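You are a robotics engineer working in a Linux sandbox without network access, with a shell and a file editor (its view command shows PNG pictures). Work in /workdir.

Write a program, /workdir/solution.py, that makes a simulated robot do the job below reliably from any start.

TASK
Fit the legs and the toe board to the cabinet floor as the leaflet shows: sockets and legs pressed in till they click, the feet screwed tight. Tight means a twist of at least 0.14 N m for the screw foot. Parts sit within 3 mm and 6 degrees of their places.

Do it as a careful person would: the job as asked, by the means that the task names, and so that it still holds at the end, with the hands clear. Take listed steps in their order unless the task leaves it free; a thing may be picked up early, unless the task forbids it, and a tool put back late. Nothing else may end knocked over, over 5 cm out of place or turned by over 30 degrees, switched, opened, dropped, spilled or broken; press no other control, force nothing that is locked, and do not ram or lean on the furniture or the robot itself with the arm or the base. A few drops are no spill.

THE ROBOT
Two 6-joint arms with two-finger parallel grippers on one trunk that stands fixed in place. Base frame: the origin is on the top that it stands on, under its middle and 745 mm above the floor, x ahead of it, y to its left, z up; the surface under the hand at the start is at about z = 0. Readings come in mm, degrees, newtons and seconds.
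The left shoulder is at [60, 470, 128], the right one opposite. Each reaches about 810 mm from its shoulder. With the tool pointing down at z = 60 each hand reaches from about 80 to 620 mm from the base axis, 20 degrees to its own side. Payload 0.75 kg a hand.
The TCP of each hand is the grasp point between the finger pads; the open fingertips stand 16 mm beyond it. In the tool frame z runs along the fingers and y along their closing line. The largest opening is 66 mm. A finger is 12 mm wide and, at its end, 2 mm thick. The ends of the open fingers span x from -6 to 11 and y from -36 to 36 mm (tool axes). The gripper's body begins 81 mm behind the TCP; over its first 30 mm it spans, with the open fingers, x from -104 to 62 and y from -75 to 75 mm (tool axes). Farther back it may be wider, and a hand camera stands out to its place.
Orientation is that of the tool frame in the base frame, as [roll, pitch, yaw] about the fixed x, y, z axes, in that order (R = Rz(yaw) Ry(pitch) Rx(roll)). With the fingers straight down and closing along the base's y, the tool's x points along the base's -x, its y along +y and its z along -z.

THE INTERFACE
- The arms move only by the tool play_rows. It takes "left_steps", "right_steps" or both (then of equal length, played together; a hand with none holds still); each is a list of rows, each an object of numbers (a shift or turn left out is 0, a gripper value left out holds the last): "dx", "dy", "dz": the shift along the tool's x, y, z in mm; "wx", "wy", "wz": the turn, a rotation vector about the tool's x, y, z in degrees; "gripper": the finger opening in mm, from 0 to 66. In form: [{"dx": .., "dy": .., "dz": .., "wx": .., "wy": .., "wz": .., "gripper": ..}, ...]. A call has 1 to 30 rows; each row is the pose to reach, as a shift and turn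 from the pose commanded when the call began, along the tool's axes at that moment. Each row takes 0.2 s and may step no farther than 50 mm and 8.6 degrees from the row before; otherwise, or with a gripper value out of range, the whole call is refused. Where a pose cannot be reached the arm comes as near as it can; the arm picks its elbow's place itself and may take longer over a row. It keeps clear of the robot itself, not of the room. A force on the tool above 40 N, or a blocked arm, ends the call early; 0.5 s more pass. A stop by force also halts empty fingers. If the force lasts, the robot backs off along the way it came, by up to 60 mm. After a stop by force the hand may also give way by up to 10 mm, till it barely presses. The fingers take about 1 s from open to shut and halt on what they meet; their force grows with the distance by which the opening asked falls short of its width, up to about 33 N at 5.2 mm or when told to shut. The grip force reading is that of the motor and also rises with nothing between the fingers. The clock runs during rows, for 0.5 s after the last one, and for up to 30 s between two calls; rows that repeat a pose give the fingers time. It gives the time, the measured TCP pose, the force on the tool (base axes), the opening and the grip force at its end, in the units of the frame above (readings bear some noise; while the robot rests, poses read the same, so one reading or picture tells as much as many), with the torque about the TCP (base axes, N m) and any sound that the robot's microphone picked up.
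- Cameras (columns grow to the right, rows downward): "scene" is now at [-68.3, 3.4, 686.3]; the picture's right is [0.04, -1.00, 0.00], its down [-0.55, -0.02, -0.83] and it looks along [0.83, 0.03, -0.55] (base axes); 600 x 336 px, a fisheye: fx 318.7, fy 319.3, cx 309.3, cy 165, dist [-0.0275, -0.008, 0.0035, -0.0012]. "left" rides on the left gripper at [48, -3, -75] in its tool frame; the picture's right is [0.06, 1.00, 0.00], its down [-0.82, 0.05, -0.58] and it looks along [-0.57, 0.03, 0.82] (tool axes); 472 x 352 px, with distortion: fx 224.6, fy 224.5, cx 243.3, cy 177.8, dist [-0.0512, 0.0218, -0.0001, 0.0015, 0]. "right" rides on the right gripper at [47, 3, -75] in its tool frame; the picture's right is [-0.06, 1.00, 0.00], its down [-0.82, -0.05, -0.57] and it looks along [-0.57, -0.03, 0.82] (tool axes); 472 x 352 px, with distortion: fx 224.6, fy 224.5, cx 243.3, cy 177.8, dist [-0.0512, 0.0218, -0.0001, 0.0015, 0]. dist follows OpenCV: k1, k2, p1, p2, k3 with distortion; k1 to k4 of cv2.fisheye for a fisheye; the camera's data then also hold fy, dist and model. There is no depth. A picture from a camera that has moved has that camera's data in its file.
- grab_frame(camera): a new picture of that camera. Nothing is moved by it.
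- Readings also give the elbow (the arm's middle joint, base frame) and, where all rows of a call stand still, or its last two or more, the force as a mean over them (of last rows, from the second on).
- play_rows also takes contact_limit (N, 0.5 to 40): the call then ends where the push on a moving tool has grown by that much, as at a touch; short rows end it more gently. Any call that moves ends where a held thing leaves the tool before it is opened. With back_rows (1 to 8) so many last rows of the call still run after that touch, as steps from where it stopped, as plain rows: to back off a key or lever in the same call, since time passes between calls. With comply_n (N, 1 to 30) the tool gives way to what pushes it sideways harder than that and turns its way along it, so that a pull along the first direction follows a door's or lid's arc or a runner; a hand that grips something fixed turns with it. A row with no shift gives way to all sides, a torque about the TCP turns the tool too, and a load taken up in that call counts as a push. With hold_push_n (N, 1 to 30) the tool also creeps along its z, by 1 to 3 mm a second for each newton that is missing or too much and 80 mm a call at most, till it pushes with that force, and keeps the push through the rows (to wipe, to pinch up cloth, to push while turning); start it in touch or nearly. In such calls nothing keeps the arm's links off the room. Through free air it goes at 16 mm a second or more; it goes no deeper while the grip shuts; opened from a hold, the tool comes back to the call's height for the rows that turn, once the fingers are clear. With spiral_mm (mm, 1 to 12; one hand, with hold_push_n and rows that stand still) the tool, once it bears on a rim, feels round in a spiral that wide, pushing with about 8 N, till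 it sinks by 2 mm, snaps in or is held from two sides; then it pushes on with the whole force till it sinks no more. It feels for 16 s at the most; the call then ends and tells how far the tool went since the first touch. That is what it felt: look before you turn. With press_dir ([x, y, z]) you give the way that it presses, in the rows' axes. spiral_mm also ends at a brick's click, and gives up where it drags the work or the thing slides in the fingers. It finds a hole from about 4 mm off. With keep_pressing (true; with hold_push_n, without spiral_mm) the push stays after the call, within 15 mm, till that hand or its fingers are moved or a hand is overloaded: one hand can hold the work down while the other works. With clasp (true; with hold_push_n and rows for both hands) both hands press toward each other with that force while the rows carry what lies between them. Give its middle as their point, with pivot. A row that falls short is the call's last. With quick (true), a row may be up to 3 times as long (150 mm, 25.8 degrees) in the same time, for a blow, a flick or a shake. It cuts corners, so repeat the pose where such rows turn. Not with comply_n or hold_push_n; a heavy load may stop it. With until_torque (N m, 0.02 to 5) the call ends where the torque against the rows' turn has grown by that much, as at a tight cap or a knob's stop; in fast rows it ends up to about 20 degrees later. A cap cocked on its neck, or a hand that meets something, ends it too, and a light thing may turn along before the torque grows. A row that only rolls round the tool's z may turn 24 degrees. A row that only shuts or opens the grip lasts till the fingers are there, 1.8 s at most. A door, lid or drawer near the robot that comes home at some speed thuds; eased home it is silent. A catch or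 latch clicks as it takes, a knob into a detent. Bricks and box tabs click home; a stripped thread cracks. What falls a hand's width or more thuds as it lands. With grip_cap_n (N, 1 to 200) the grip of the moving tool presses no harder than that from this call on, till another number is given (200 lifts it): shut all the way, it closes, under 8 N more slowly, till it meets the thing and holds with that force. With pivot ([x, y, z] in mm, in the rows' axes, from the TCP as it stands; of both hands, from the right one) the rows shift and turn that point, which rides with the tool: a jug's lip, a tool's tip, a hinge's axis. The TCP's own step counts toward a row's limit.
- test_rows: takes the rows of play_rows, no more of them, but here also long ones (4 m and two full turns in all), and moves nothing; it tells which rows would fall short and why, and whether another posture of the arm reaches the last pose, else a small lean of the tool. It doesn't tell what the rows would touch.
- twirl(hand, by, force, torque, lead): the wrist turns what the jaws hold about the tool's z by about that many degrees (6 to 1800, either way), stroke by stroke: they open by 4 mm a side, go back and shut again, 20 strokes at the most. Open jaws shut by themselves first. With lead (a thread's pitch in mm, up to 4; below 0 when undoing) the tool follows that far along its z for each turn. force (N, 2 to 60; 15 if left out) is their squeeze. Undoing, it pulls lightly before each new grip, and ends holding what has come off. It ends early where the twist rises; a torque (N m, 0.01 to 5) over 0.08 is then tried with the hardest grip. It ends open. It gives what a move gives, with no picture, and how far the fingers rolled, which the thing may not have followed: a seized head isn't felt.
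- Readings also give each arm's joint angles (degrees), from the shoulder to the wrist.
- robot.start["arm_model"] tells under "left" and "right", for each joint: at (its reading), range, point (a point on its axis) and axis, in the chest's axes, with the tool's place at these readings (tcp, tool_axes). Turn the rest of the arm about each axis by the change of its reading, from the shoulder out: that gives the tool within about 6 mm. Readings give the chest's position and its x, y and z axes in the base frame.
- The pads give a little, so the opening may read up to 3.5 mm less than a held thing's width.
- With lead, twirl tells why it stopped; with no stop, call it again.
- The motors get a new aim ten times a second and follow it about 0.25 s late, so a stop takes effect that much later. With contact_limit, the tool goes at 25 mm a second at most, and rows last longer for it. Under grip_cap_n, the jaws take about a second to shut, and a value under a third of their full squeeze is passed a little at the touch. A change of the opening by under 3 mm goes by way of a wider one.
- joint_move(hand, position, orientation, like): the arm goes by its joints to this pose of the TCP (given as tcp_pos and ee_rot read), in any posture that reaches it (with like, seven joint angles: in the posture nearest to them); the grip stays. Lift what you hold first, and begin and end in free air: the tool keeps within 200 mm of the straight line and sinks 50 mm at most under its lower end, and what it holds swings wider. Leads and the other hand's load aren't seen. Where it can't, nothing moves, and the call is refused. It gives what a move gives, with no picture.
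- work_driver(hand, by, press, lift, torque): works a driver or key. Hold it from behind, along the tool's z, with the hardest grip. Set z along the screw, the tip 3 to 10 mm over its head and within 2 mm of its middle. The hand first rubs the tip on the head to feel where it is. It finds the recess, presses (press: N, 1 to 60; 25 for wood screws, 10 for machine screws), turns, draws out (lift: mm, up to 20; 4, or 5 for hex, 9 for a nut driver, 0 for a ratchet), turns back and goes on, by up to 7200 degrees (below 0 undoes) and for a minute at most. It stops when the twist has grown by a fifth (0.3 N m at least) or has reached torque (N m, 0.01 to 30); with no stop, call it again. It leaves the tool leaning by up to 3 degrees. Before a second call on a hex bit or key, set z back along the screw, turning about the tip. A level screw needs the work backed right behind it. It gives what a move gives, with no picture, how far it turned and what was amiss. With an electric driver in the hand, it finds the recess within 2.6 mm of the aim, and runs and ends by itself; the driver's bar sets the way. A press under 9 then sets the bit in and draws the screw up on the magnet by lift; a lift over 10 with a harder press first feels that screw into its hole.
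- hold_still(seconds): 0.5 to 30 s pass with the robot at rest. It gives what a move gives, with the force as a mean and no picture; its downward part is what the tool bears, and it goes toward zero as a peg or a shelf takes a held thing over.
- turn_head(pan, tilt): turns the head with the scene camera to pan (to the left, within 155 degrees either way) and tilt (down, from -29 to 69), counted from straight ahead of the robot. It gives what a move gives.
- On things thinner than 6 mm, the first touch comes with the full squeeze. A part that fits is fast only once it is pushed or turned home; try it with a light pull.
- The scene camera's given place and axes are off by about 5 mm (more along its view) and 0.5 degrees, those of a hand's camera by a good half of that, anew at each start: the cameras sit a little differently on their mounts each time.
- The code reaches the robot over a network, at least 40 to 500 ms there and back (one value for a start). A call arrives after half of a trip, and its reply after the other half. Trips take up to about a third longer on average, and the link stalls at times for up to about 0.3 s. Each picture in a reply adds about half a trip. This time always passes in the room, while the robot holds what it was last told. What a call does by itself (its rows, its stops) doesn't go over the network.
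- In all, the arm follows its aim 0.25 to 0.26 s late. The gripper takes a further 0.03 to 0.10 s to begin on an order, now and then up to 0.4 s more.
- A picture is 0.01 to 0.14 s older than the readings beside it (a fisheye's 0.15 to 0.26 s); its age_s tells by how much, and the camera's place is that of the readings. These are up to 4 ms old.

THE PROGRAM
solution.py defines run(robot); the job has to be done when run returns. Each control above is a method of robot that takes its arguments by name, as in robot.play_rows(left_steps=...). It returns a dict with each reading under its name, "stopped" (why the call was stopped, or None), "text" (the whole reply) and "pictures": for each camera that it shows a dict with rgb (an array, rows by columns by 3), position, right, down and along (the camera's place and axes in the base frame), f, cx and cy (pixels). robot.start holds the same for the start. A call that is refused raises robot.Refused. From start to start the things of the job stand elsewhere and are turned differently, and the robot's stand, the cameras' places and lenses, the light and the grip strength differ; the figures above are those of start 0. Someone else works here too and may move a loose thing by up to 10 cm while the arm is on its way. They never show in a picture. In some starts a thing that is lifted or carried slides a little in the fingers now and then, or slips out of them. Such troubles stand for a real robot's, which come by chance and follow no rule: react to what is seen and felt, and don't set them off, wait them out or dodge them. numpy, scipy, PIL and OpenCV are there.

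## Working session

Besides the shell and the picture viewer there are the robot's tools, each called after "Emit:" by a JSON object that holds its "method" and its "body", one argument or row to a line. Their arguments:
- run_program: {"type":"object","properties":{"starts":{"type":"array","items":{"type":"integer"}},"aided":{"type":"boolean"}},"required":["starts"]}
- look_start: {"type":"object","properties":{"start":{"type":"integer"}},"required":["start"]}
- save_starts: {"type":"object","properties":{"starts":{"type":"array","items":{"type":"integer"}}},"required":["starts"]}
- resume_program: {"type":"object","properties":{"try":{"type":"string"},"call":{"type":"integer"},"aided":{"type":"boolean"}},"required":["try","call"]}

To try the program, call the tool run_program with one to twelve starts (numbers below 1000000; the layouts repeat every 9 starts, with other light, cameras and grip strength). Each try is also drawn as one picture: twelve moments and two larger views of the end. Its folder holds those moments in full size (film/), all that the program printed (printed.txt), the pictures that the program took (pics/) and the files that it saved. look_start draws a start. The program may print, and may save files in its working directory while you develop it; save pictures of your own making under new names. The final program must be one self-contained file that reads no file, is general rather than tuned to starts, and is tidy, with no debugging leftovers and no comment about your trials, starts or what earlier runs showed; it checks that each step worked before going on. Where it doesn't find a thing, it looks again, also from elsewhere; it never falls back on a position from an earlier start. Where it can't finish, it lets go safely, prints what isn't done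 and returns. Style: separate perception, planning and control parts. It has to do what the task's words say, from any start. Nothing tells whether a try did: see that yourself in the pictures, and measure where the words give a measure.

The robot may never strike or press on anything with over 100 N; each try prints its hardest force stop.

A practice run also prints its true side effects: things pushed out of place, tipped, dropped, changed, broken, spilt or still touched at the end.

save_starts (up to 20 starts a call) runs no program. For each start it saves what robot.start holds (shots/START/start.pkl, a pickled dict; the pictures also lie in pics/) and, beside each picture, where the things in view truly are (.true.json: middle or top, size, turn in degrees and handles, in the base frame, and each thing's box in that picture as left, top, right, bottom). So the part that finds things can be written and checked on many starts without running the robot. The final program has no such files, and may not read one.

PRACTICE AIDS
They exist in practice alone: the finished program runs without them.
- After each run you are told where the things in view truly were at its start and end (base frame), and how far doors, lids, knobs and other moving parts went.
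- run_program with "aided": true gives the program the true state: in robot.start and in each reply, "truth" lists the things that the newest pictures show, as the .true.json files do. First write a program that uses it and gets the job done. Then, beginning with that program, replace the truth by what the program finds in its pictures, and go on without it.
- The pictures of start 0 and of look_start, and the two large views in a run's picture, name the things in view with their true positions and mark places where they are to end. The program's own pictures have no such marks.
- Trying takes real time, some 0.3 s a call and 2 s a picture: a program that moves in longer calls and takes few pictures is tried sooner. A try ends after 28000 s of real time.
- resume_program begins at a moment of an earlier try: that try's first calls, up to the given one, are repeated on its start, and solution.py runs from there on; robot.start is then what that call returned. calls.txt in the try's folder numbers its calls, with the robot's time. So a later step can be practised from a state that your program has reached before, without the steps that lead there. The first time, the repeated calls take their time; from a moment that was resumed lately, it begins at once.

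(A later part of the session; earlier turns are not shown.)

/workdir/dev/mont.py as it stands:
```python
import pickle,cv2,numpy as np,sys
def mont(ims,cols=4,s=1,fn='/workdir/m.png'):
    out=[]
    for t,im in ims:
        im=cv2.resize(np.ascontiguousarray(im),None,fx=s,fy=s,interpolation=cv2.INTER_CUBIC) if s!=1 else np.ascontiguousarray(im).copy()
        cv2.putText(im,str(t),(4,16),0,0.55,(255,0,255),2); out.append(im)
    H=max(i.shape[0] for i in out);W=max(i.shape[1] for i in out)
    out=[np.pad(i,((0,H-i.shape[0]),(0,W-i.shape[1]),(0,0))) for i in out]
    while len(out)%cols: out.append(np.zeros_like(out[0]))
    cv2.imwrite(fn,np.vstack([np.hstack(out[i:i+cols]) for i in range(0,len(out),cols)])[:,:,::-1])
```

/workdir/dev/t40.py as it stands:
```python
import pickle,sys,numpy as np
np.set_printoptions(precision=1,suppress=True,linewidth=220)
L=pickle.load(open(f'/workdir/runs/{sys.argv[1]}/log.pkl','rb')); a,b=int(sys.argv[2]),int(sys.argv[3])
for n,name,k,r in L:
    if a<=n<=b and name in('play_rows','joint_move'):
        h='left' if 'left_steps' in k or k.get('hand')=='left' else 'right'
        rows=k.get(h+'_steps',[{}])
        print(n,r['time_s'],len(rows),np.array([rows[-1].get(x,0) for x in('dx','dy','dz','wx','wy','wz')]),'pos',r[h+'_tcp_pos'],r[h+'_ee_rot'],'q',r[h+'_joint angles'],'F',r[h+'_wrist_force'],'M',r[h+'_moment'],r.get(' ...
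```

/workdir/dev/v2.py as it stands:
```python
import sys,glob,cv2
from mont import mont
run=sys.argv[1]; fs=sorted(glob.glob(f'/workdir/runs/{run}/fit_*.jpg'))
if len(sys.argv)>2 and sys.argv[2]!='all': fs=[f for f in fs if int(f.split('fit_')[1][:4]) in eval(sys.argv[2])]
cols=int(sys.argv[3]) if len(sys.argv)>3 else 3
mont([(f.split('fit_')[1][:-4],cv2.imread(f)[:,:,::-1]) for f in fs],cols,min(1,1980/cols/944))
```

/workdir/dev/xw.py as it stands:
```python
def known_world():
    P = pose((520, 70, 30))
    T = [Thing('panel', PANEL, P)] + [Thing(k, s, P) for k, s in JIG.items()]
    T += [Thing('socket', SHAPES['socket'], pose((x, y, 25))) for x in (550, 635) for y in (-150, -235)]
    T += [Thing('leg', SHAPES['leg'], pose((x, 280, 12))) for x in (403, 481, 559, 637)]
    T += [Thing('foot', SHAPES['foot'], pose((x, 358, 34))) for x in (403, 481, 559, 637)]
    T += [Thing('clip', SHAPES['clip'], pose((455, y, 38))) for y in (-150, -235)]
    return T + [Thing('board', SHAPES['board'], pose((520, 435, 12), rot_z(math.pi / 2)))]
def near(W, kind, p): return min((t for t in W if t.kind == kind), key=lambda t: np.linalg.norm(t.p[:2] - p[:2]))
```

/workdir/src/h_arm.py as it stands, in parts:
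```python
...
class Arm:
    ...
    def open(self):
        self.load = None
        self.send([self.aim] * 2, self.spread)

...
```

View /workdir/m.png

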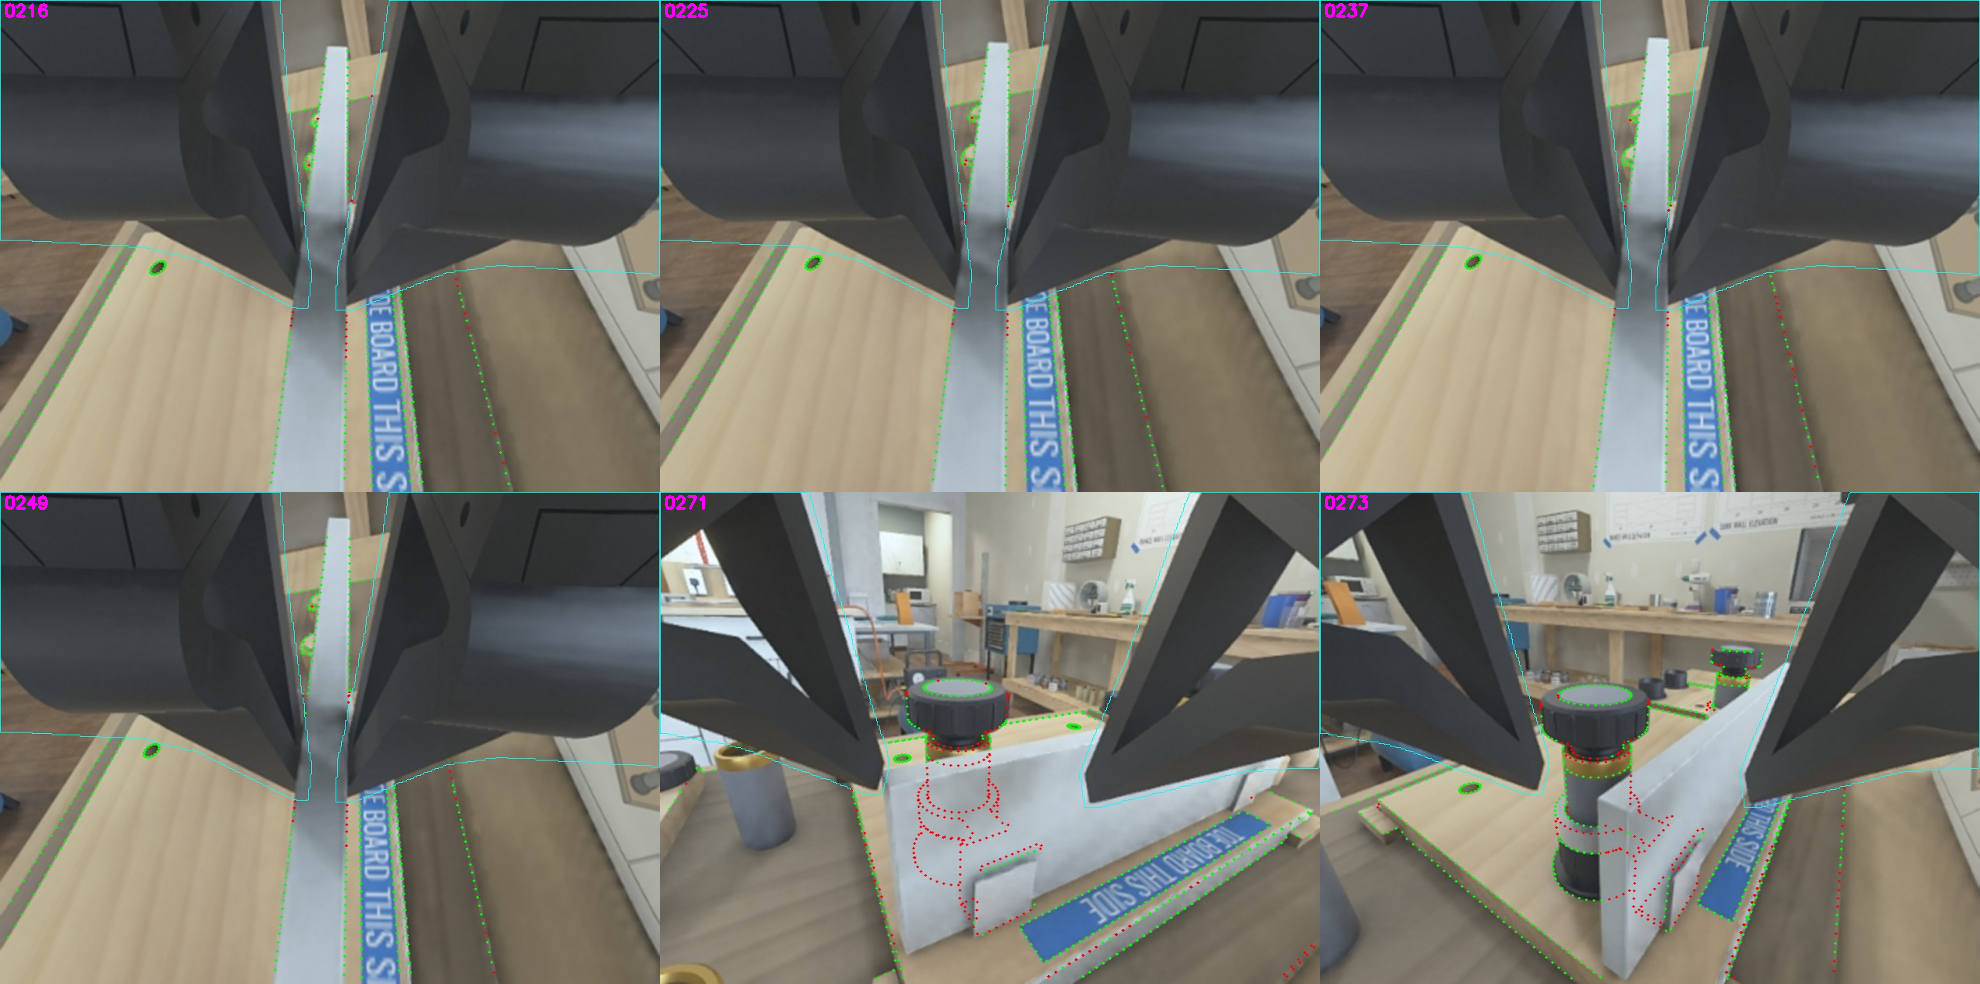

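```bash
cd /workdir; for s in 177 188 190 205; do echo == $s; grep -E "stroke>|screw|trouble" runs/016_start$s/printed.txt | cut -c1-170 | awk '!/push 0/ || NR<0'; done
```

```text
== 177
  93   176  screw foot [606.1 174.8 113.5] lean [ 0.6 -0.3]
 148   322   stroke> [ 48.   2. -93.  95.] push 22.0 stop False miss [-0.1 -0.6 -3.9] []leg 55 foot-leg -41 leg-soc -47 clip nan foot [605.0, 175.0, 102.0]
 155   343   stroke> [ 48.   2. -93.  94.] push 22.0 stop False miss [ -0.4   1.4 -13. ] []leg -24 foot-leg -40 leg-soc -47 clip nan foot [605.0, 175.0, 102.0]
 162   364   stroke> [ 48.   2. -93.  94.] push 22.0 stop False miss [ -0.3   1.6 -11.2] []leg -101 foot-leg -41 leg-soc -47 clip nan foot [605.0, 175.0, 102.0]
 164   366  !! screw Trouble the foot is not felt to be tight
trouble: the foot is not felt to be tight
 169   376  screw foot [605.1 174.9 104.3] lean [-0.   0.1]
 183   409   stroke> [ 48.   2. -93.  94.] push 22.0 stop False miss [ -1.3   0.7 -11.3] []leg 104 foot-leg -40 leg-soc -47 clip nan foot [604.0, 175.0, 102.0]
 191   424   stroke> [ 48.   2. -93.  13.] push 22.0 stop True miss [ 1.3 -0.4  3.5] []leg 93 foot-leg -41 leg-soc -46 clip nan foot [603.0, 176.0, 103.0]
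 201   440   stroke> [ 48.   2. -93.  25.] push 22.0 stop True miss [-2.5 -0.5  3.6] []leg 69 foot-leg -41 leg-soc -47 clip nan foot [601.0, 177.0, 103.0]
 210   462   stroke> [ 48.   2. -93.  95.] push 22.0 stop False miss [-1.6 -4.7 -2.5] []leg -25 foot-leg -40 leg-soc -47 clip nan foot [604.0, 176.0, 102.0]
 219   486   stroke> [ 48.   2. -93.  95.] push 22.0 stop False miss [-1.   0.3 -4.1] []leg -119 foot-leg -40 leg-soc -47 clip nan foot [605.0, 175.0, 102.0]
 221   489  !! screw Trouble the foot is not felt to be tight
trouble: the foot is not felt to be tight
 227   500  screw foot [605.1 174.8 104.3] lean [ 0.2 -0.2]
 242   538   stroke> [ 48.   2. -93.  94.] push 22.0 stop False miss [-0.5  1.7 -8.1] []leg 79 foot-leg -41 leg-soc -47 clip nan foot [604.0, 176.0, 102.0]
 250   560   stroke> [ 48.   2. -93.  95.] push 22.0 stop False miss [ -1.1   0.9 -13.6] []leg 0 foot-leg -40 leg-soc -47 clip nan foot [604.0, 176.0, 102.0]
 257   580   stroke> [ 48.   2. -93.  95.] push 22.0 stop False miss [ -1.    0.9 -13.9] []leg -75 foot-leg -41 leg-soc -47 clip nan foot [604.0, 176.0, 102.0]
 259   582  !! screw Trouble the foot is not felt to be tight
trouble: the foot is not felt to be tight
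 264   592  screw foot [605.2 174.9 104.3] lean [-0.   0.1]
== 188
trouble: no clear way for the left arm to [394. 361.  84.]
  86   181  screw foot [604.9 -34.7 113.7] lean [ 0.  -0.1]
 151   344   stroke> [54. 79. -1. 79.] push 22.0 stop False miss [-1.5  1.9 -0.8] ['snap']leg -21 foot-leg 40 leg-soc -99 clip nan foot [604.0, -34.0, 102.0]
 159   359   stroke> [54. 79. -1. 10.] push 22.0 stop True miss [-0.9 -0.4  7.1] ['snap']leg -30 foot-leg 41 leg-soc -99 clip nan foot [604.0, -35.0, 102.0]
 168   376   stroke> [54. 79. -1. 38.] push 22.0 stop True miss [-1.2  0.6  6.2] ['snap']leg -67 foot-leg 41 leg-soc -99 clip nan foot [603.0, -36.0, 102.0]
trouble: the fingers shut to 0 mm on the foot
 181   402  screw foot [604.3 -35.2 114.1] lean [0.2 0.7]
 204   454   stroke> [54. 79. -1. 39.] push 22.0 stop True miss [-1.5  0.6  6.6] ['snap']leg 64 foot-leg 40 leg-soc -99 clip nan foot [604.0, -35.0, 102.0]
 215   477   stroke> [54. 79. -1. 40.] push 22.0 stop True miss [-2.  -1.  -2.4] ['snap']leg 24 foot-leg 41 leg-soc -99 clip nan foot [604.0, -35.0, 102.0]
 225   502   stroke> [54. 79. -1. 79.] push 22.0 stop False miss [-0.1  1.1 17.1] ['snap']leg -55 foot-leg 41 leg-soc -100 clip nan foot [604.0, -35.0, 102.0]
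trouble: the fingers shut to 0 mm on the foot
 238   528  screw foot [603.1 -37.1 105.5] lean [-0.9  0.3]
 257   570   stroke> [54. 79. -1. 15.] push 22.0 stop True miss [-0.9  1.5  6. ] ['snap']leg 157 foot-leg 41 leg-soc -100 clip nan foot [604.0, -35.0, 102.0]
 268   591   stroke> [54. 79. -1. 30.] push 22.0 stop True miss [-0.3 -0.7  0.3] ['snap']leg 128 foot-leg 41 leg-soc -99 clip nan foot [604.0, -36.0, 102.0]
 277   608   stroke> [54. 79. -1. 35.] push 22.0 stop True miss [ 0.4 -0.8  3. ] ['snap']leg 94 foot-leg 41 leg-soc -99 clip nan foot [604.0, -37.0, 102.0]
== 190
 104   182  screw foot [474.7 -34.4 113.7] lean [-0.1  0.4]
 147   299   stroke> [ 42.  96.  -4. 100.] push 22.0 stop False miss [ 0.4  0.6 -1. ] []leg 54 foot-leg -56 leg-soc -31 clip 87 foot [474.0, -34.0, 102.0]
 155   315   stroke> [42. 96. -4. 38.] push 22.0 stop True miss [ 0.1 -0.8  3.5] []leg 17 foot-leg -57 leg-soc -32 clip 82 foot [474.0, -36.0, 102.0]
 165   332   stroke> [42. 96. -4. 48.] push 22.0 stop True miss [-0.5 -1.5  0.8] []leg -29 foot-leg -57 leg-soc -31 clip 76 foot [473.0, -38.0, 103.0]
 175   350   stroke> [42. 96. -4. 46.] push 22.0 stop True miss [ 0.2 -1.5  0.3] []leg -75 foot-leg -57 leg-soc -31 clip 42 foot [472.0, -40.0, 103.0]
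== 205
 131   224  screw foot [475.3 174.8 114. ] lean [-0.4 -0. ]
 163   318   stroke> [  0.  17. -83.  77.] push 22.0 stop True miss [ 2.1 -0.3  5.7] []leg 78 foot-leg 6 leg-soc -48 clip 92 foot [474.0, 176.0, 102.0]
 172   330   stroke> [  0.  17. -83.   3.] push 22.0 stop True miss [ 1.2 -0.6  4.8] []leg 79 foot-leg 3 leg-soc -49 clip 92 foot [474.0, 175.0, 102.0]
 182   342   stroke> [  0.  17. -83.   3.] push 22.0 stop True miss [ 2.  -0.8  3.6] []leg 78 foot-leg 2 leg-soc -48 clip 91 foot [475.0, 175.0, 102.0]
```

```bash
cd /workdir; python3 dev/t40.py 016_start177 244 251 | cut -c1-260; sed -n '267,270p' runs/016_start112/calls.txt | cut -c1-100; grep -A6 "267   456 examine" runs/016_start112/printed.txt | cut -c1-220
```

```text
244 542.9 2 [ 0.3 -2.1 -0.3  0.  -0.  -0. ] pos [601.5, 175.5, 121.1] [-179.8, 48.9, -175.9] q [37.9, 32.6, 0.0, 76.1, -48.5, 42.0, 70.5] F [-9.1, 7.6, 0.4] M [-0.18, -0.1, -0.15] 
245 544.5 2 [0. 0. 0. 0. 0. 0.] pos [601.4, 175.0, 121.4] [179.6, 48.8, -176.2] q [38.0, 32.8, 0.0, 75.7, -48.4, 42.5, 70.2] F [-10.9, 8.1, 0.4] M [-0.05, -0.09, -0.16] 
246 546.0 4 [45.3  9.4 23.1 -2.1  5.2  1.4] pos [601.4, 175.2, 118.9] [179.9, 48.6, -176.5] q [37.9, 32.8, 0.0, 76.1, -48.2, 41.9, 70.0] F [6.2, -3.9, 23.7] M [0.02, -0.03, 0.14] 
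247 555.9 25 [-9.   8.2  6.6 70.8  2.2 66.3] pos [602.7, 181.3, 104.9] [-175.5, 46.5, 91.3] q [14.6, 52.5, 0.0, 41.6, 46.7, 80.2, -82.1] F [-8.5, -0.4, 15.5] M [-0.37, -0.08, 0.33] 
248 557.5 4 [-34.8   0.7 -23.5  -2.5  -3.4   1.7] pos [602.9, 181.1, 105.0] [-175.5, 46.6, 91.3] q [14.6, 52.5, 0.0, 41.6, 46.7, 80.1, -82.1] F [7.0, -1.6, 0.3] M [-0.01, 0.1, -0.05] 
249 559.5 2 [0. 0. 0. 0. 0. 0.] pos [602.9, 181.3, 104.5] [-175.5, 46.9, 91.4] q [14.5, 52.5, 0.0, 41.9, 47.1, 80.0, -82.4] F [8.9, -1.3, 1.1] M [-0.1, 0.11, -0.07] 
251 563.5 14 [ -9.4  -1.    0.1 -72.   -3.1 -62.9] pos [600.5, 175.6, 121.0] [179.8, 48.6, -176.6] q [37.9, 32.4, 0.0, 76.3, -48.1, 42.0, 69.8] F [-8.1, 7.3, 0.0] M [-0.18, 0.02, -0.1] 
267 456.3 s grab_frame
268 464.1 s play_rows
269 464.2 s grab_frame
270 468.6 s play_rows
 267   456 examine [433.1  66.7  70. ]
 269   464  look> l [ 0.  -0.  -0.5  0.  -0.   0. ] sup 0.65/799 
 269   464  find> ['board [431.5  13.2  30.1] lean [-0. -0.] yaw -0.6 z1.00 sup 0.60']
 269   464    second opinion board [428.8  13.2  32.3] lean [0.8 0.1] yaw -0.7 0.74 est-true [ -0.6 -53.7  -0.7] true [430.0, 67.0, 73.0] y90.0 t0
 269   464 examine> missing {} last board [428.8  13.2  32.3] lean [0.8 0.1] yaw -0.7 0.74 est-true [ -0.6 -53.7  -0.7] true [430.0, 67.0, 73.0] y90.0 t0
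 269   464 fit ==== board 0
 269   464  align ==== clip 0
```

```bash
cd /workdir; cat > dev/t41.py <<'E'
import pickle,sys,re,numpy as np
from scipy.spatial.transform import Rotation as Ro
np.set_printoptions(precision=2,suppress=True,linewidth=220)
for run in sys.argv[1:]:
    L=pickle.load(open(f'/workdir/runs/{run}/log.pkl','rb')); print(run); out=[]
    for n,name,k,r in L:
        if name=='play_rows':
            h='left' if 'left_steps' in k else 'right'; rows=k[h+'_steps']
            w=np.linalg.norm([rows[-1].get(x,0) for x in('wx','wy','wz')])
            if 43<r[h+'_grip_width']<48 and w>30 and np.linalg.norm([rows[-1][x] for x in('dx','dy','dz')])<25:
                R=Ro.from_euler('xyz',r[h+'_ee_rot'],degrees=True).as_matrix(); F=np.array(r[h+'_wrist_force']); M=np.array(r[h+'_moment'])
                Mz=(M-np.cross(R@[3.5,0,10],F)/1000)[2]
                out.append(f"{Mz:.2f}"+('P' if 'until_torque' in k else '')+('s' if r['stopped'] else '')+(f"(F{F[2]:.0f})" if 'until_torque' in k else ''))
    print(' '.join(out))
E
python3 dev/t41.py 016_start177 016_start188 016_start190 016_start205; grep -E "look.*leg \[" runs/016_start177/printed.txt | sed -n '$p' | grep -o "leg .*" | cut -c1-200;  grep -E "look.*leg \[" runs/016_start188/printed.txt | sed -n '$p' | grep -o "leg .*" | cut -c1-200; grep -E "look.*leg \[" runs/016_start190/printed.txt | sed -n '$p' | grep -o "leg .*"; grep -E "look.*leg \[" runs/016_start205/printed.txt | sed -n '$p' | grep -o "leg .*"; sed -n '/^ 151/,/^ 183/p' runs/016_start188/printed.txt | cut -c1-170
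```

```text
016_start177
0.32 0.27 0.28 0.33 0.28 0.24 0.24 0.29 0.31 0.32 0.28 0.43P(F20) 0.36P(F16) 0.39P(F18) 0.36 0.44P(F15) -0.25Ps(F-2) -0.13Ps(F-2) 0.36P(F14) 0.39P(F15) 0.36 0.43P(F17) 0.37P(F16) 0.41P(F16) 0.35 -0.25Ps(F-0)
016_start188
0.31 0.30 0.26 0.28 0.30 0.32 0.29 0.30 0.30 0.32 0.32 0.31 0.24 0.49P(F20) -0.35Ps(F-2) -0.12Ps(F-1) 0.35 0.40 0.28 -0.13Ps(F-0) -0.05Ps(F1) 0.46P(F20) 0.35 0.36 -0.31Ps(F-2) -0.20Ps(F-3) -0.12Ps(F-3)
016_start190
0.27 0.25 0.26 0.30 0.27 0.26 0.32 0.11 0.39P(F20) -0.20Ps(F-1) -0.10Ps(F-2) -0.14Ps(F-2)
016_start205
0.13 0.08 0.07 0.04 0.11 0.11 0.05 -0.10Ps(F4) -0.22Ps(F6) -0.21Ps(F7)
leg [604.6 175.5  33.9] lean [ 0.6 -0.6] 0.69/90 est-true [-0.   0.1 -0.3] true [605.0, 175.0, 68.0] y80.0 t1
leg [603.  -33.3  33.6] lean [ 1.1 -0.3] 0.56/71 est-true [-0.3  0.5 -0.6] true [604.0, -34.0, 68.0] y-10.0 t1
leg [474.6 -34.7  33.8] lean [-0.  -0.2] 0.61/83 est-true [-0.4 -0.8 -0.5] true [475.0, -34.0, 68.0] y59.0 t0
leg [474.4 175.6  34.8] lean [ 0.4 -0.2] 0.55/48 est-true [-0.4  0.5  0.6] true [475.0, 175.0, 68.0] y80.0 t0
 151   344   stroke> [54. 79. -1. 79.] push 22.0 stop False miss [-1.5  1.9 -0.8] ['snap']leg -21 foot-leg 40 leg-soc -99 clip nan foot [604.0, -34.0, 102.0]
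 152   348    settle> [0.4 0.  1.2]
 154   352    bear> 22.0 miss [-0.1  0.3  1. ] z 0.0 F [-12.8  -7.6  22.2] w 45.1 ['snap']
 156   355    bear> 22.0 miss [-1.4 -0.9  0.9] z 0.0 F [-8.4 -6.3 17.9] w 45.1 ['snap']
 159   359   stroke> [54. 79. -1. 10.] push 22.0 stop True miss [-0.9 -0.4  7.1] ['snap']leg -30 foot-leg 41 leg-soc -99 clip nan foot [604.0, -35.0, 102.0]
 161   362    settle> [0.3 1.5 2. ]
 163   366    bear> 22.0 miss [0.3 0.9 0.4] z 0.0 F [-2.8  0.6 17.1] w 45.6 ['snap']
 165   373    bear> 22.0 miss [-1.1 -1.3  1. ] z 0.0 F [ 1.3  0.1 18.4] w 45.6 ['snap']
 168   376   stroke> [54. 79. -1. 38.] push 22.0 stop True miss [-1.2  0.6  6.2] ['snap']leg -67 foot-leg 41 leg-soc -99 clip nan foot [603.0, -36.0, 102.0]
 172   384    settle> [ 1.4  0.6 18.7]
 173   386   !! stroke Trouble the fingers shut to 0 mm on the foot
trouble: the fingers shut to 0 mm on the foot
 173   386 free_hand right None w 0.0
 177   393 resync> True
 181   402 glance> easel [(array([ 54.2, 167. ,  -0. ]), np.float64(0.81))] missing {}
 181   402 find> []
 181   402 tighten ==== foot 3
 181   402  fit ==== foot 3
 181   402  fit> ok
 181   402  screw foot [604.3 -35.2 114.1] lean [0.2 0.7]
 183   409   look> r [ 0.1  0.1 -0.1  0.  -0.   0. ] sup 0.45/306 foot [603.9 -34.6 115.5] lean [0.3 0.7] 0.15/97 est-true [ 0.9  1.4 11.1] true [603.0, -36.0, 102.0] y-2
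```

```bash
cd /workdir; for s in 177 188 190 205; do echo == $s; grep -B4 -A2 -m1 " screw foot" runs/016_start$s/printed.txt | grep -o "foot \[[^|]*true.*" | cut -c1-150; done; python3 - <<'E'
import pickle,numpy as np
for run in ['016_start177','016_start188','016_start190','016_start205']:
    L=pickle.load(open(f'/workdir/runs/{run}/log.pkl','rb')); o=[]
    for n,name,k,r in L:
        t=r.get('truth') if isinstance(r,dict) else None
        if t:
            f=[x for x in t if 'foot' in x['name'] and 95<x['centre'][2]<135 and x['centre'][1]<200]
            if f:
                l=[x for x in t if 'cabinet leg' in x['name'] and np.hypot(*(np.array(x['centre'])-f[0]['centre'])[:2])<10]
                if l: o.append((n,f[0]['centre'][2],f[0]['yaw'],l[0]['yaw']))
    print(run,[x for i,x in enumerate(o) if i==0 or x[1:]!=o[i-1][1:]][:9])
E
```

```text
== 177
foot [606.1 174.8 113.5] lean [ 0.6 -0.3] 0.86/100 est-true [ 0.1 -0.1  0.1] true [606.0, 175.0, 111.0] y39.0 t1
foot [606.  175.2 113.5] lean [0.6 0.4] 0.58/83 est-true [-0.   0.2  0.1] true [606.0, 175.0, 111.0] y39.0 t1
== 188
foot [604.9 -34.7 113.7] lean [ 0.  -0.1] 0.71/85 est-true [-0.1  0.3  0.3] true [605.0, -35.0, 111.0] y31.0 t0
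foot [604.3 -35.2 114.1] lean [0.2 0.7] 0.59/99 est-true [-0.7 -0.2  0.7] true [605.0, -35.0, 111.0] y31.0 t0
== 190
foot [474.7 -34.4 113.7] lean [-0.1  0.4] 0.80/117 est-true [-0.3 -0.4  0.3] true [475.0, -34.0, 111.0] y29.0 t0
foot [474.9 -34.6 113.5] lean [-0.6  1.2] 0.82/120 est-true [-0.1 -0.6  0.1] true [475.0, -34.0, 111.0] y29.0 t0
== 205
foot [475.3 174.8 114. ] lean [-0.4 -0. ] 0.89/117 est-true [ 0.3 -0.2  0.6] true [475.0, 175.0, 111.0] y90.0 t0
foot [475.6 174.6 114.2] lean [-0.8 -0.4] 0.82/128 est-true [ 0.6 -0.4  0.8] true [475.0, 175.0, 111.0] y90.0 t0
016_start177 [(85, 130.0, 40.0, 80.0), (87, 121.0, 39.0, 80.0), (88, 111.0, 39.0, 80.0), (99, 110.0, -56.0, 80.0), (104, 110.0, -149.0, 79.0), (108, 109.0, 116.0, 78.0), (112, 108.0, 21.0, 78.0), (116, 108.0, -73.0, 77.0), (119, 107.0, -73.0, 77.0)]
016_start188 [(77, 132.0, 31.0, -10.0), (79, 121.0, 31.0, -10.0), (81, 111.0, 31.0, -10.0), (94, 111.0, 32.0, -10.0), (95, 111.0, -49.0, -10.0), (99, 110.0, -129.0, -10.0), (103, 110.0, 152.0, -11.0), (107, 109.0, 71.0, -11.0), (111, 108.0, -9.0, -12.0)]
016_start190 [(94, 132.0, 29.0, 59.0), (96, 119.0, 29.0, 59.0), (97, 125.0, 29.0, 59.0), (98, 120.0, 29.0, 59.0), (99, 111.0, 29.0, 59.0), (110, 112.0, 30.0, 59.0), (111, 110.0, -111.0, 59.0), (115, 109.0, 110.0, 58.0), (119, 108.0, -30.0, 58.0)]
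016_start205 [(121, 130.0, 90.0, 80.0), (123, 121.0, 90.0, 80.0), (124, 119.0, 90.0, 80.0), (125, 121.0, 90.0, 80.0), (126, 111.0, 90.0, 80.0), (136, 111.0, 92.0, 80.0), (137, 109.0, -140.0, 80.0), (138, 109.0, 127.0, 80.0), (143, 107.0, -104.0, 79.0)]
```

```bash
cd /workdir; ls runs | tr '\n' ' '; python3 - <<'E'
import pickle,numpy as np,glob,os
for run in sorted(glob.glob('/workdir/runs/01[345]_*')):
    if not os.path.exists(run+'/log.pkl'): continue
    L=pickle.load(open(f'{run}/log.pkl','rb')); o=[]; last=''
    for n,name,k,r in L:
        t=r.get('truth') if isinstance(r,dict) else None
        if name=='play_rows':
            h='left' if 'left_steps' in k else 'right'
            if 43<r[h+'_grip_width']<48 and abs(k[h+'_steps'][-1].get('wz',0))>3: last=f"F{r[h+'_wrist_force'][2]:.0f} M{r[h+'_moment'][2]:.2f}"
        if t:
            f=[x for x in t if 'foot' in x['name'] and 95<x['centre'][2]<113 and x['centre'][1]<200]
            if f:
                l=[x for x in t if 'cabinet leg' in x['name'] and np.hypot(*(np.array(x['centre'])-f[0]['centre'])[:2])<10]
                if l: o.append((n,int(f[0]['centre'][2]),int((f[0]['yaw']-l[0]['yaw']+180)%360-180),int(l[0]['yaw']),last))
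    o=[x for i,x in enumerate(o) if i==0 or x[1:4]!=o[i-1][1:4]]
    if o: print(os.path.basename(run),o[:2],[x for x in o if x[1]<=103][:12])
E
```

```text
002_start1 003_start0 004_start0 005_start0 005_start3 006_start0 006_start5 006_start7 007_start0 008_start0 009_start0 010_start0 010_start1 010_start2 010_start3 010_start4 010_start6 011_start0 012_start1 013_start0 013_start1 013_start15 013_start16 013_start17 013_start2 013_start23 013_start3 013_start4 013_start5 013_start7 013_start8 014_start0 014_start1 014_start2 014_start5 014_start6 014_start8 015_start1 016_start112 016_start123 016_start127 016_start137 016_start151 016_start156 016_start167 016_start177 016_start188 016_start190 016_start205 016_start99 014_start0 [(102, 111, -31, 60, 'F-2 M0.02'), (116, 111, -169, 59, 'F-2 M0.23')] [(151, 103, -32, 56, 'F-0 M0.22'), (157, 102, -86, 53, 'F13 M0.29'), (164, 102, -96, 7, 'F16 M0.39'), (171, 102, -96, -50, 'F18 M0.36'), (178, 102, -96, -106, 'F22 M0.38'), (185, 102, -96, -163, 'F23 M0.35'), (192, 102, -96, 175, 'F0 M-0.20'), (193, 103, -96, 175, 'F0 M-0.20'), (194, 102, -96, 175, 'F0 M-0.20'), (205, 102, -96, 156, 'F-3 M0.12'), (207, 102, -95, 155, 'F-3 M0.12')]
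014_start1 [(123, 111, -90, 110, 'F-1 M-0.07'), (134, 109, 38, 110, 'F1 M0.05')] [(149, 103, 17, 109, 'F0 M0.09'), (155, 102, -71, 86, 'F-0 M0.07'), (161, 102, -83, 43, 'F8 M0.19'), (168, 102, -90, 37, 'F5 M-0.10'), (169, 103, -90, 37, 'F5 M-0.10'), (170, 102, -90, 37, 'F5 M-0.10')]
014_start2 [(103, 111, 71, -21, 'F0 M0.11'), (114, 111, 1, -22, 'F-4 M0.17')] [(179, 103, 179, -33, 'F-1 M0.17'), (184, 103, 109, -33, 'F-2 M0.20'), (189, 102, 91, -47, 'F-2 M0.07'), (194, 102, 91, -48, 'F-2 M0.07'), (195, 102, 77, -90, 'F13 M0.30'), (196, 102, 76, -90, 'F13 M0.30'), (200, 102, 77, -91, 'F13 M0.30'), (202, 102, 71, -141, 'F18 M0.34'), (209, 102, 71, 163, 'F21 M0.30'), (216, 102, 71, 107, 'F24 M0.38'), (221, 102, 70, 107, 'F24 M0.38'), (223, 102, 71, 50, 'F22 M0.31')]
014_start8 [(80, 111, 10, -20, 'F-4 M-0.03'), (90, 111, 9, -19, 'F-4 M-0.03')] [(146, 103, 133, -25, 'F-1 M0.19'), (151, 102, 54, -26, 'F-1 M0.22'), (156, 102, 25, -41, 'F2 M0.08'), (162, 102, 9, -82, 'F13 M0.25'), (168, 102, 10, -83, 'F13 M0.25'), (169, 102, 10, -139, 'F16 M0.30'), (174, 102, 9, -139, 'F16 M0.30'), (176, 102, 9, 164, 'F19 M0.25'), (183, 102, 9, 107, 'F23 M0.32'), (189, 102, 10, 106, 'F23 M0.32'), (190, 102, 10, 50, 'F22 M0.29'), (196, 102, 9, 50, 'F22 M0.29')]
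015_start1 [(158, 102, -71, 86, ''), (172, 102, -71, 79, 'F1 M0.13')] [(158, 102, -71, 86, ''), (172, 102, -71, 79, 'F1 M0.13'), (174, 102, -73, 73, 'F-1 M0.12'), (175, 102, -72, 72, 'F-1 M0.12'), (176, 102, -72, 64, 'F1 M0.18'), (178, 102, -72, 56, 'F-8 M0.13'), (184, 102, -76, 53, 'F8 M0.19'), (185, 102, -77, 53, 'F8 M0.19'), (186, 102, -80, 49, 'F12 M0.20'), (187, 102, -79, 48, 'F12 M0.20'), (188, 102, -80, 41, 'F14 M0.25'), (189, 102, -81, 41, 'F14 M0.25')]
```

```bash
cd /workdir; grep -E "glance|survey" runs/016_start188/printed.txt | cut -c1-120; grep -hE "survey>|glance>" runs/016_start*/printed.txt | awk '$1<30' | cut -c1-130; ls runs/016_start188/fit_00{0,1}*; python3 dev/v2.py 016_start188 "(10,)" 1; cp m.png m2.png; python3 dev/v2.py 016_start156 "(283,285,287,289)" 2
```

```text
  10    20  glance> easel [(array([ 63.2, 184.4,   0. ]), np.float64(0.72))] missing {'socket': 4, 'leg': 4, 'clip': 2, 
  10    20 survey> [520.  77.  30.] missing {}
  70   148 glance> easel [(array([162.4, 150.7,   0. ]), np.float64(0.66))] missing {}
 181   402 glance> easel [(array([ 54.2, 167. ,  -0. ]), np.float64(0.81))] missing {}
 238   528 glance> easel [(array([ 54.2, 167. ,  -0. ]), np.float64(0.81))] missing {}
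  10    14  glance> easel [(array([178.6,  61. ,  -0. ]), np.float64(0.79))] missing {'socket': 4, 'leg': 4, 'clip': 2, 'foot': 4,
  10    14 survey> [525.  81.  30.] missing {}
  10    14  glance> easel [(array([179.2, 185.3,  -0. ]), np.float64(0.69))] missing {'socket': 4, 'leg': 4, 'clip': 2, 'foot': 4,
  10    14 survey> [516.  75.  30.] missing {}
  10    15  glance> easel [(array([175. ,  57.3,  -0.1]), np.float64(0.79))] missing {'socket': 4, 'leg': 4, 'clip': 2, 'foot': 4,
  10    15 survey> [518.  61.  30.] missing {}
  10    15  glance> easel [(array([176.1,  20. ,  -0. ]), np.float64(0.95))] missing {'socket': 4, 'leg': 4, 'clip': 2, 'foot': 4,
  10    15 survey> [531.  68.  30.] missing {}
  10    20  glance> easel [(array([172.3, 135.8,  -0.1]), np.float64(0.75))] missing {'socket': 4, 'leg': 4, 'clip': 2, 'foot': 4,
  10    20 survey> [532.  74.  30.] missing {}
  10    14  glance> easel [(array([175.4, -11.9,  -0. ]), np.float64(0.84))] missing {'socket': 4, 'leg': 4, 'clip': 2, 'foot': 4,
  10    14 survey> [520.  68.  30.] missing {}
  10    18  glance> easel [(array([167.5, 121.8,  -0.1]), np.float64(0.75))] missing {'socket': 4, 'leg': 4, 'clip': 2, 'foot': 4,
  10    18 survey> [525.  75.  30.] missing {}
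  10    15  glance> easel [(array([178.8, 185.7,  -0.1]), np.float64(0.78))] missing {'socket': 4, 'leg': 4, 'clip': 2, 'foot': 4,
  10    15 survey> [533.  74.  30.] missing {}
  10    20  glance> easel [(array([ 63.2, 184.4,   0. ]), np.float64(0.72))] missing {'socket': 4, 'leg': 4, 'clip': 2, 'foot': 4,
  10    20 survey> [520.  77.  30.] missing {}
  10    15  glance> easel [(array([175.5,  56.9,  -0. ]), np.float64(0.8))] missing {'socket': 4, 'leg': 4, 'clip': 2, 'foot': 4, 
  10    15 survey> [524.  68.  30.] missing {}
  10    17  glance> easel [(array([172.3, 136.1,  -0. ]), np.float64(0.78))] missing {'socket': 4, 'leg': 4, 'clip': 2, 'foot': 4,
  10    17 survey> [513.  77.  30.] missing {}
  10    14  glance> easel [(array([174.1,  23.8,   0.1]), np.float64(0.81))] missing {'socket': 4, 'leg': 4, 'clip': 2, 'foot': 4,
  10    14 survey> [519.  70.  30.] missing {}
runs/016_start188/fit_0010.jpg
runs/016_start188/fit_0012.jpg
runs/016_start188/fit_0014.jpg
runs/016_start188/fit_0016.jpg
runs/016_start188/fit_0018.jpgls: cannot access 'runs/016_start188/fit_000*': No such file or directory
```

View /workdir/m2.png

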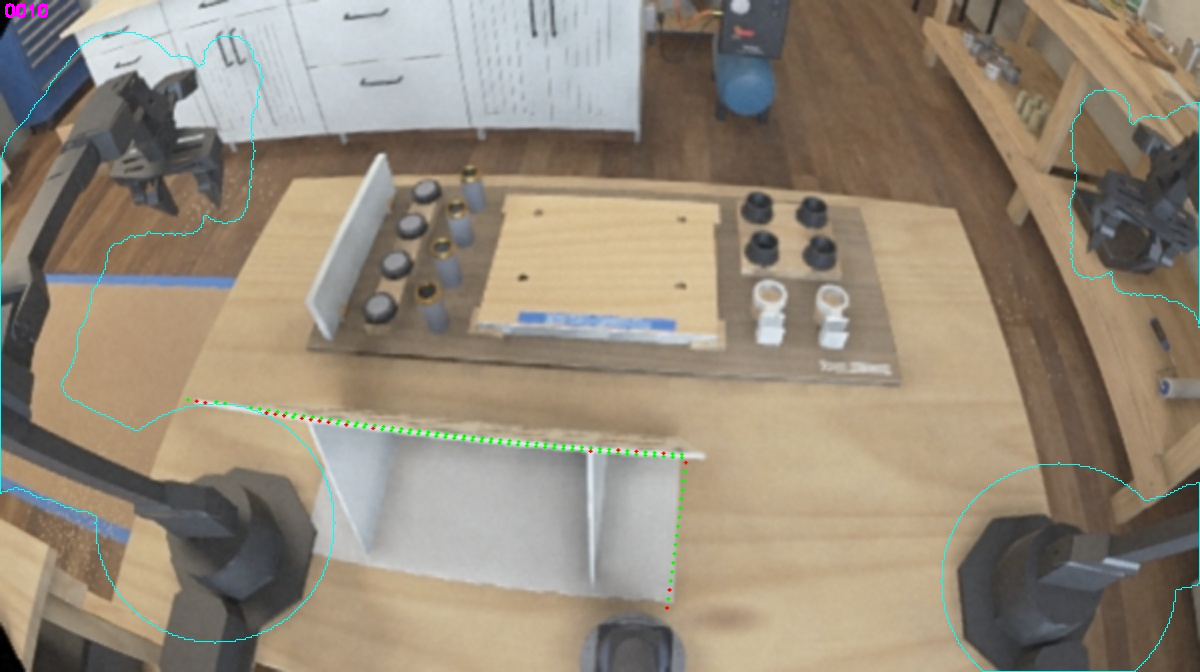

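View /workdir/m.png

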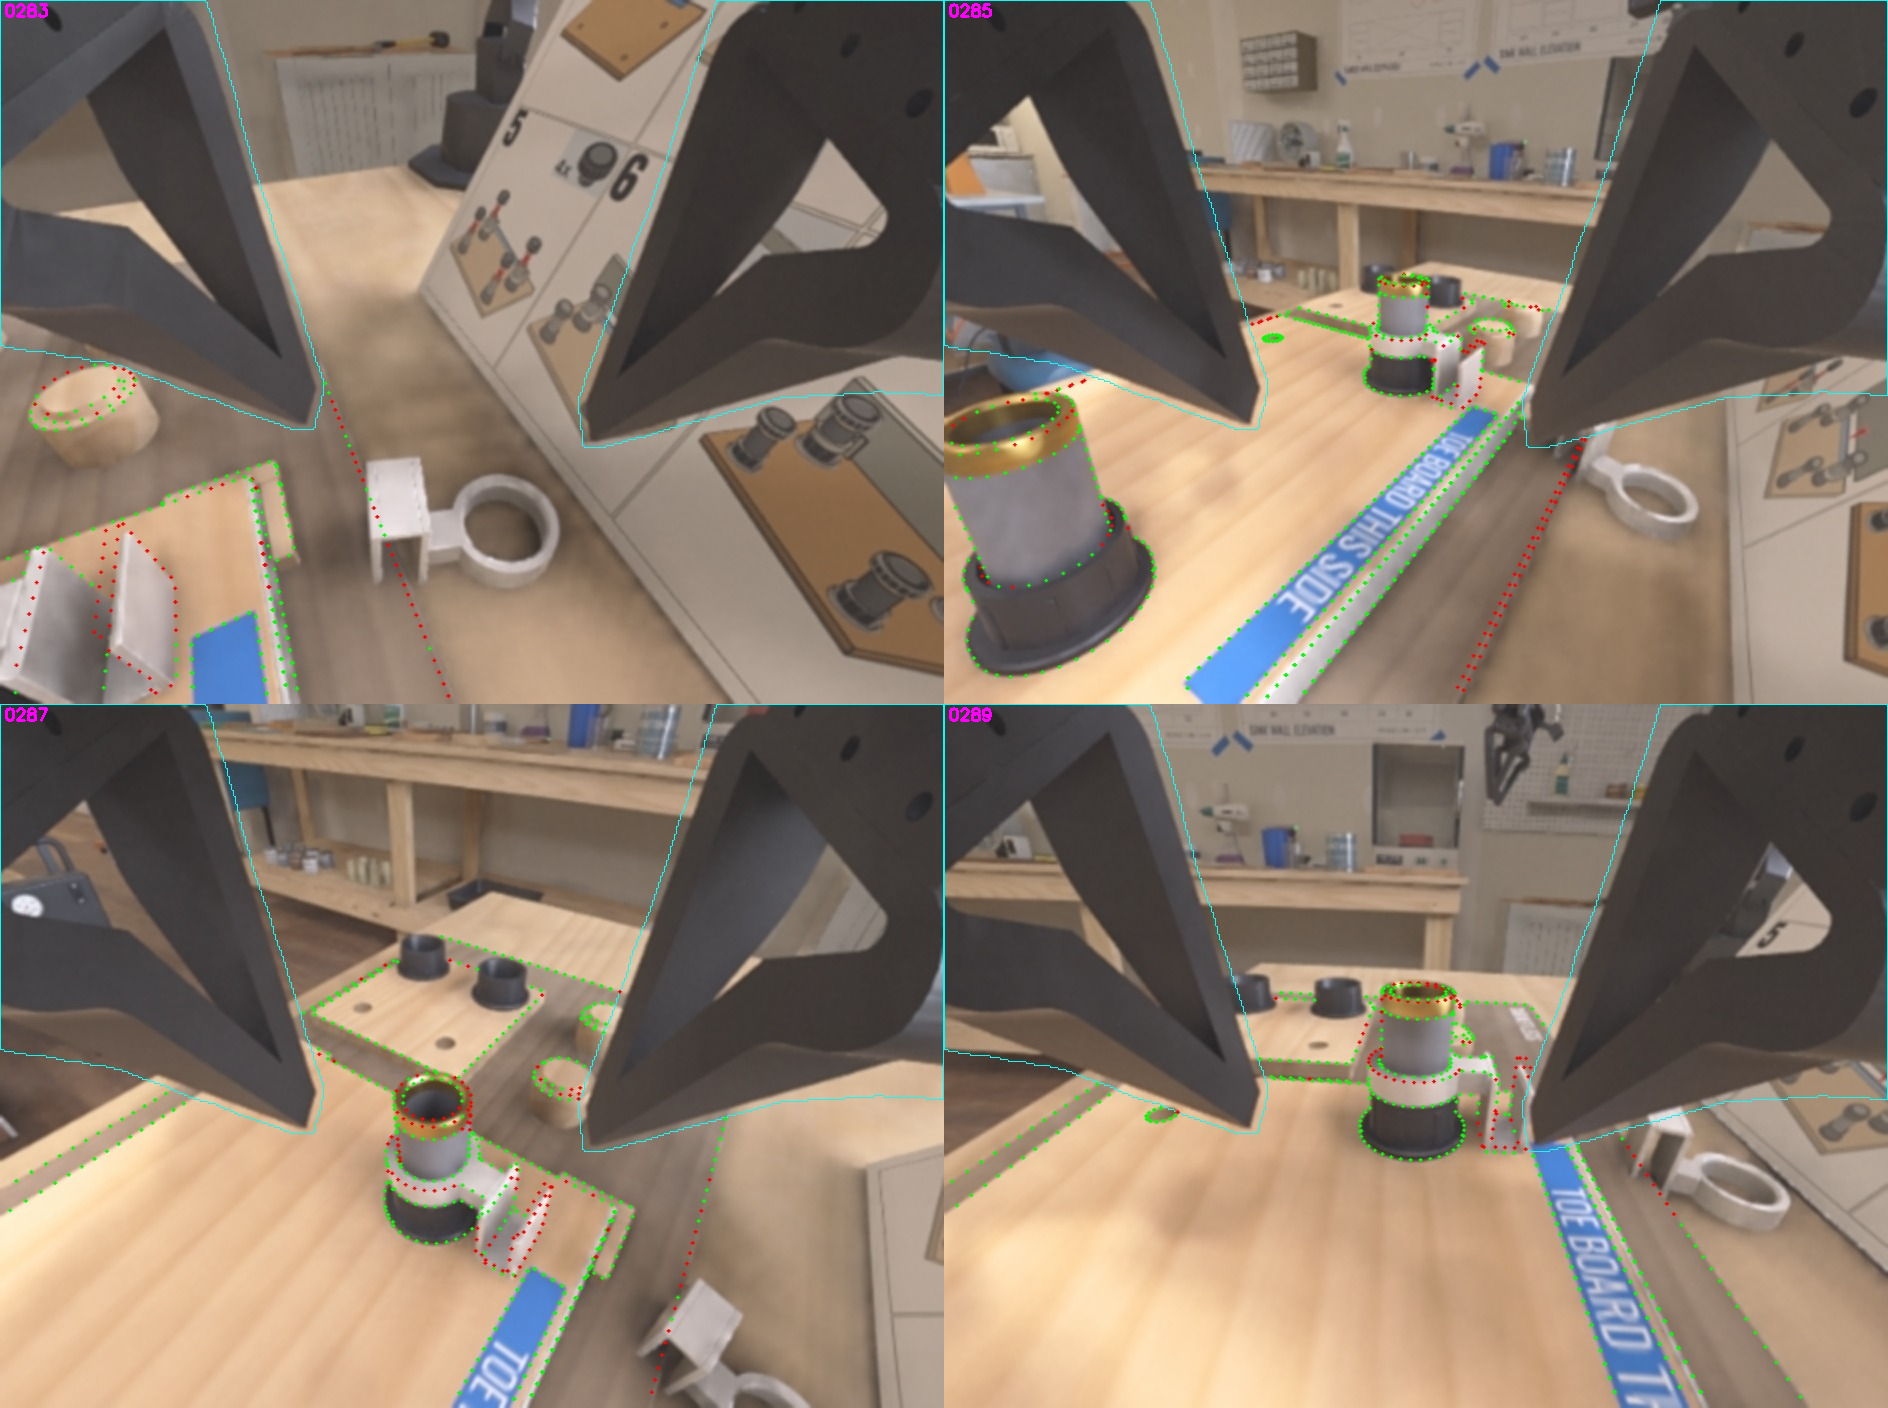

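```bash
cd /workdir; cat dev/t33.py; cat dev/lib.py | head -40; cat dev/t35.py; cat dev/t37.py
```

```text
exec(open('lib.py').read())
RUNS=sorted(r.split('/')[-1] for r in glob.glob('../runs/01[34]_start*'))
TRUE=known_world()[8:]
EY={0:25,1:58,2:20,3:-11,4:61,5:123,6:187,7:137,8:172}
ST=pickle.load(open('../shots/0/start.pkl','rb'))
for r in RUNS[int(sys.argv[1])::int(sys.argv[2])]:
    log=[e for e in pickle.load(open(f'../runs/{r}/log.pkl','rb')) if e[1]!='state']
    i=[k for k,e in enumerate(log) if e[1]=='grab_frame' and e[2]['camera']=='scene'][0 if r[2]=='3' else 1]
    v=View(log[i][3]['pictures']['scene']); rep=log[i-1][3]; t0=time.time()
    for h,sg in (('left',np.ones(6)),('right',np.array([-1,1,1,-1,1,-1]))):
        c=Chain(ST,h); q=np.radians(rep[h+'_joint angles'])[JOINTS]*sg; m,rad=arm_balls(c,q,66.)
        v.hide(np.vstack([m,c.shoulder-60*UP]),np.r_[rad+20,120])
    P=find_panel(v)
    if P is None: print(r,'NO PANEL'); continue
    jig=jig_at(P); F=Finder(v,jig,[])
    es=F.find({'easel':1},((50,-500),(400,500))); parts=F.find({k:len(h) for k,h in PLACES.items()},((300,-420),(740,560)))
    B=pose((520,70,30))@inverse(P)
    out=[]
    for p in parts:
        q=apply(B,p.p); t=near(TRUE,p.kind,q); out.append(f'{p.kind[:2]}{np.linalg.norm((q-t.p)[:2]):.0f}')
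    print(r,round(time.time()-t0,1),[(apply(B,e.p).round()[:2]-[175,EY[int(r.split('start')[1])%9]],round(math.degrees(yaw_of(B@e.T)))) for e in es],len(parts),' '.join(sorted(out)))
import sys,pickle,time,glob
sys.path.insert(0,'/workdir/dev')
for f in sorted(glob.glob('/workdir/src/*.py'))+['/workdir/dev/harness.py','/workdir/dev/xw.py']:
    exec(compile(open(f).read(),f,'exec'))
from mont import mont
def toolT(r,h): return pose(r[h+'_tcp_pos'],Rotation.from_euler('xyz',r[h+'_ee_rot'],degrees=True).as_matrix())
exec(open('lib.py').read())
def state_view(run,n):
    log=pickle.load(open(f'/workdir/runs/{run}/log.pkl','rb'))
    r=[e for e in log if e[0]==n]; pic=[e for e in r if e[1]=='grab_frame'][0][3]; st=[e for e in r if e[1]=='state'][0][3]
    v=View(pic['pictures'][st['hand']]); v.T=st['cam']; mask_fingers(v,st['mount'],st['opening'])
    W=[Thing(k,{**SHAPES,**JIG,'panel':PANEL}[k],T) for k,T in st['W']]
    return v,W,st,pic
if __name__=='__main__' and len(sys.argv)>1:
  ims=[]
  for n in (197,198,213):
    v,W,st,pic=state_view('014_start0',n)
    clip=[t for t in W if t.kind=='clip' and t.p[2]>50][0]; T0=clip.T
    clip.doubt=spread(1,(1,1,8)); o=[]
    for a in range(-60,61,20):
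        clip.T=T0; s=refit(v,W,clip,(math.radians(a),)); o.append((a,round(s,2),round(math.degrees(yaw_of(clip.T)))))
    print(n,o)
    clip.T=T0; refit(v,W,clip,np.radians(np.arange(0,360,20)))
    ims.append((str(n),draw(v,Fit(v,W,wanted=[clip]).solve())))
  mont(ims,3,0.7)
exec(open('t35.py').read().split("if __name__")[0])
import functools
KIND=sys.argv[1]
cases=[]
for run in sorted(glob.glob('../runs/014_start*')):
    run=run.split('/')[-1]; log=pickle.load(open(f'../runs/{run}/log.pkl','rb'))
    for e in log:
        if e[1]=='state' and e[3]['free'] and e[3]['W'][e[3]['free'][0]][0]==KIND:
            st=e[3]; pic=[x for x in log if x[0]==e[0] and x[1]=='grab_frame'][0][3]
            v=View(pic['pictures'][st['hand']]); v.T=st['cam']; mask_fingers(v,st['mount'],st['opening'])
            cases.append((run,e[0],v,st,pic['truth']))
def evaluate(shape,show=False):
    sup=[];err=[];ims=[]
    for run,n,v,st,truth in cases:
        W=[Thing(k,shape if k==KIND else {**SHAPES,**JIG,'panel':PANEL}[k],T) for k,T in st['W']]; t=W[st['free'][0]]; t.doubt=spread(1.5,1.5)
        f=Fit(v,W,free=[t],wanted=[t]).solve(); sup.append(f.support(t))
        m=apply(pose((520,70,30))@inverse(W[0].T),t.middle); err.append(min((m-x['centre'] for x in truth),key=np.linalg.norm))
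        if show: ims.append((f'{run} {n}',draw(v,f)[200:704,270:680]))
    if show: mont(ims[:15],5,0.95)
    return np.array(sup),np.array(err)
def leg(ri=12.3,zb=63,top=68,band=60.2,ro=16.1,inner='brass',r=16):
    return Shape(Lathe([(0,0,'steel'),(r,0,'steel'),(r,band,'brass'),(ro,band,'brass'),(ro,top,'brass'),(ri,top,inner),(ri,zb,'cavity'),(ri,30,'cavity'),(0,30,'cavity')]))
def rep(tag,shape):
    s,e=evaluate(shape); print(tag,f'{s.mean():.3f} min {s.min():.2f}','err',e.mean(0),e.std(0),flush=True)
if len(sys.argv)>2: exec(sys.argv[2])
```

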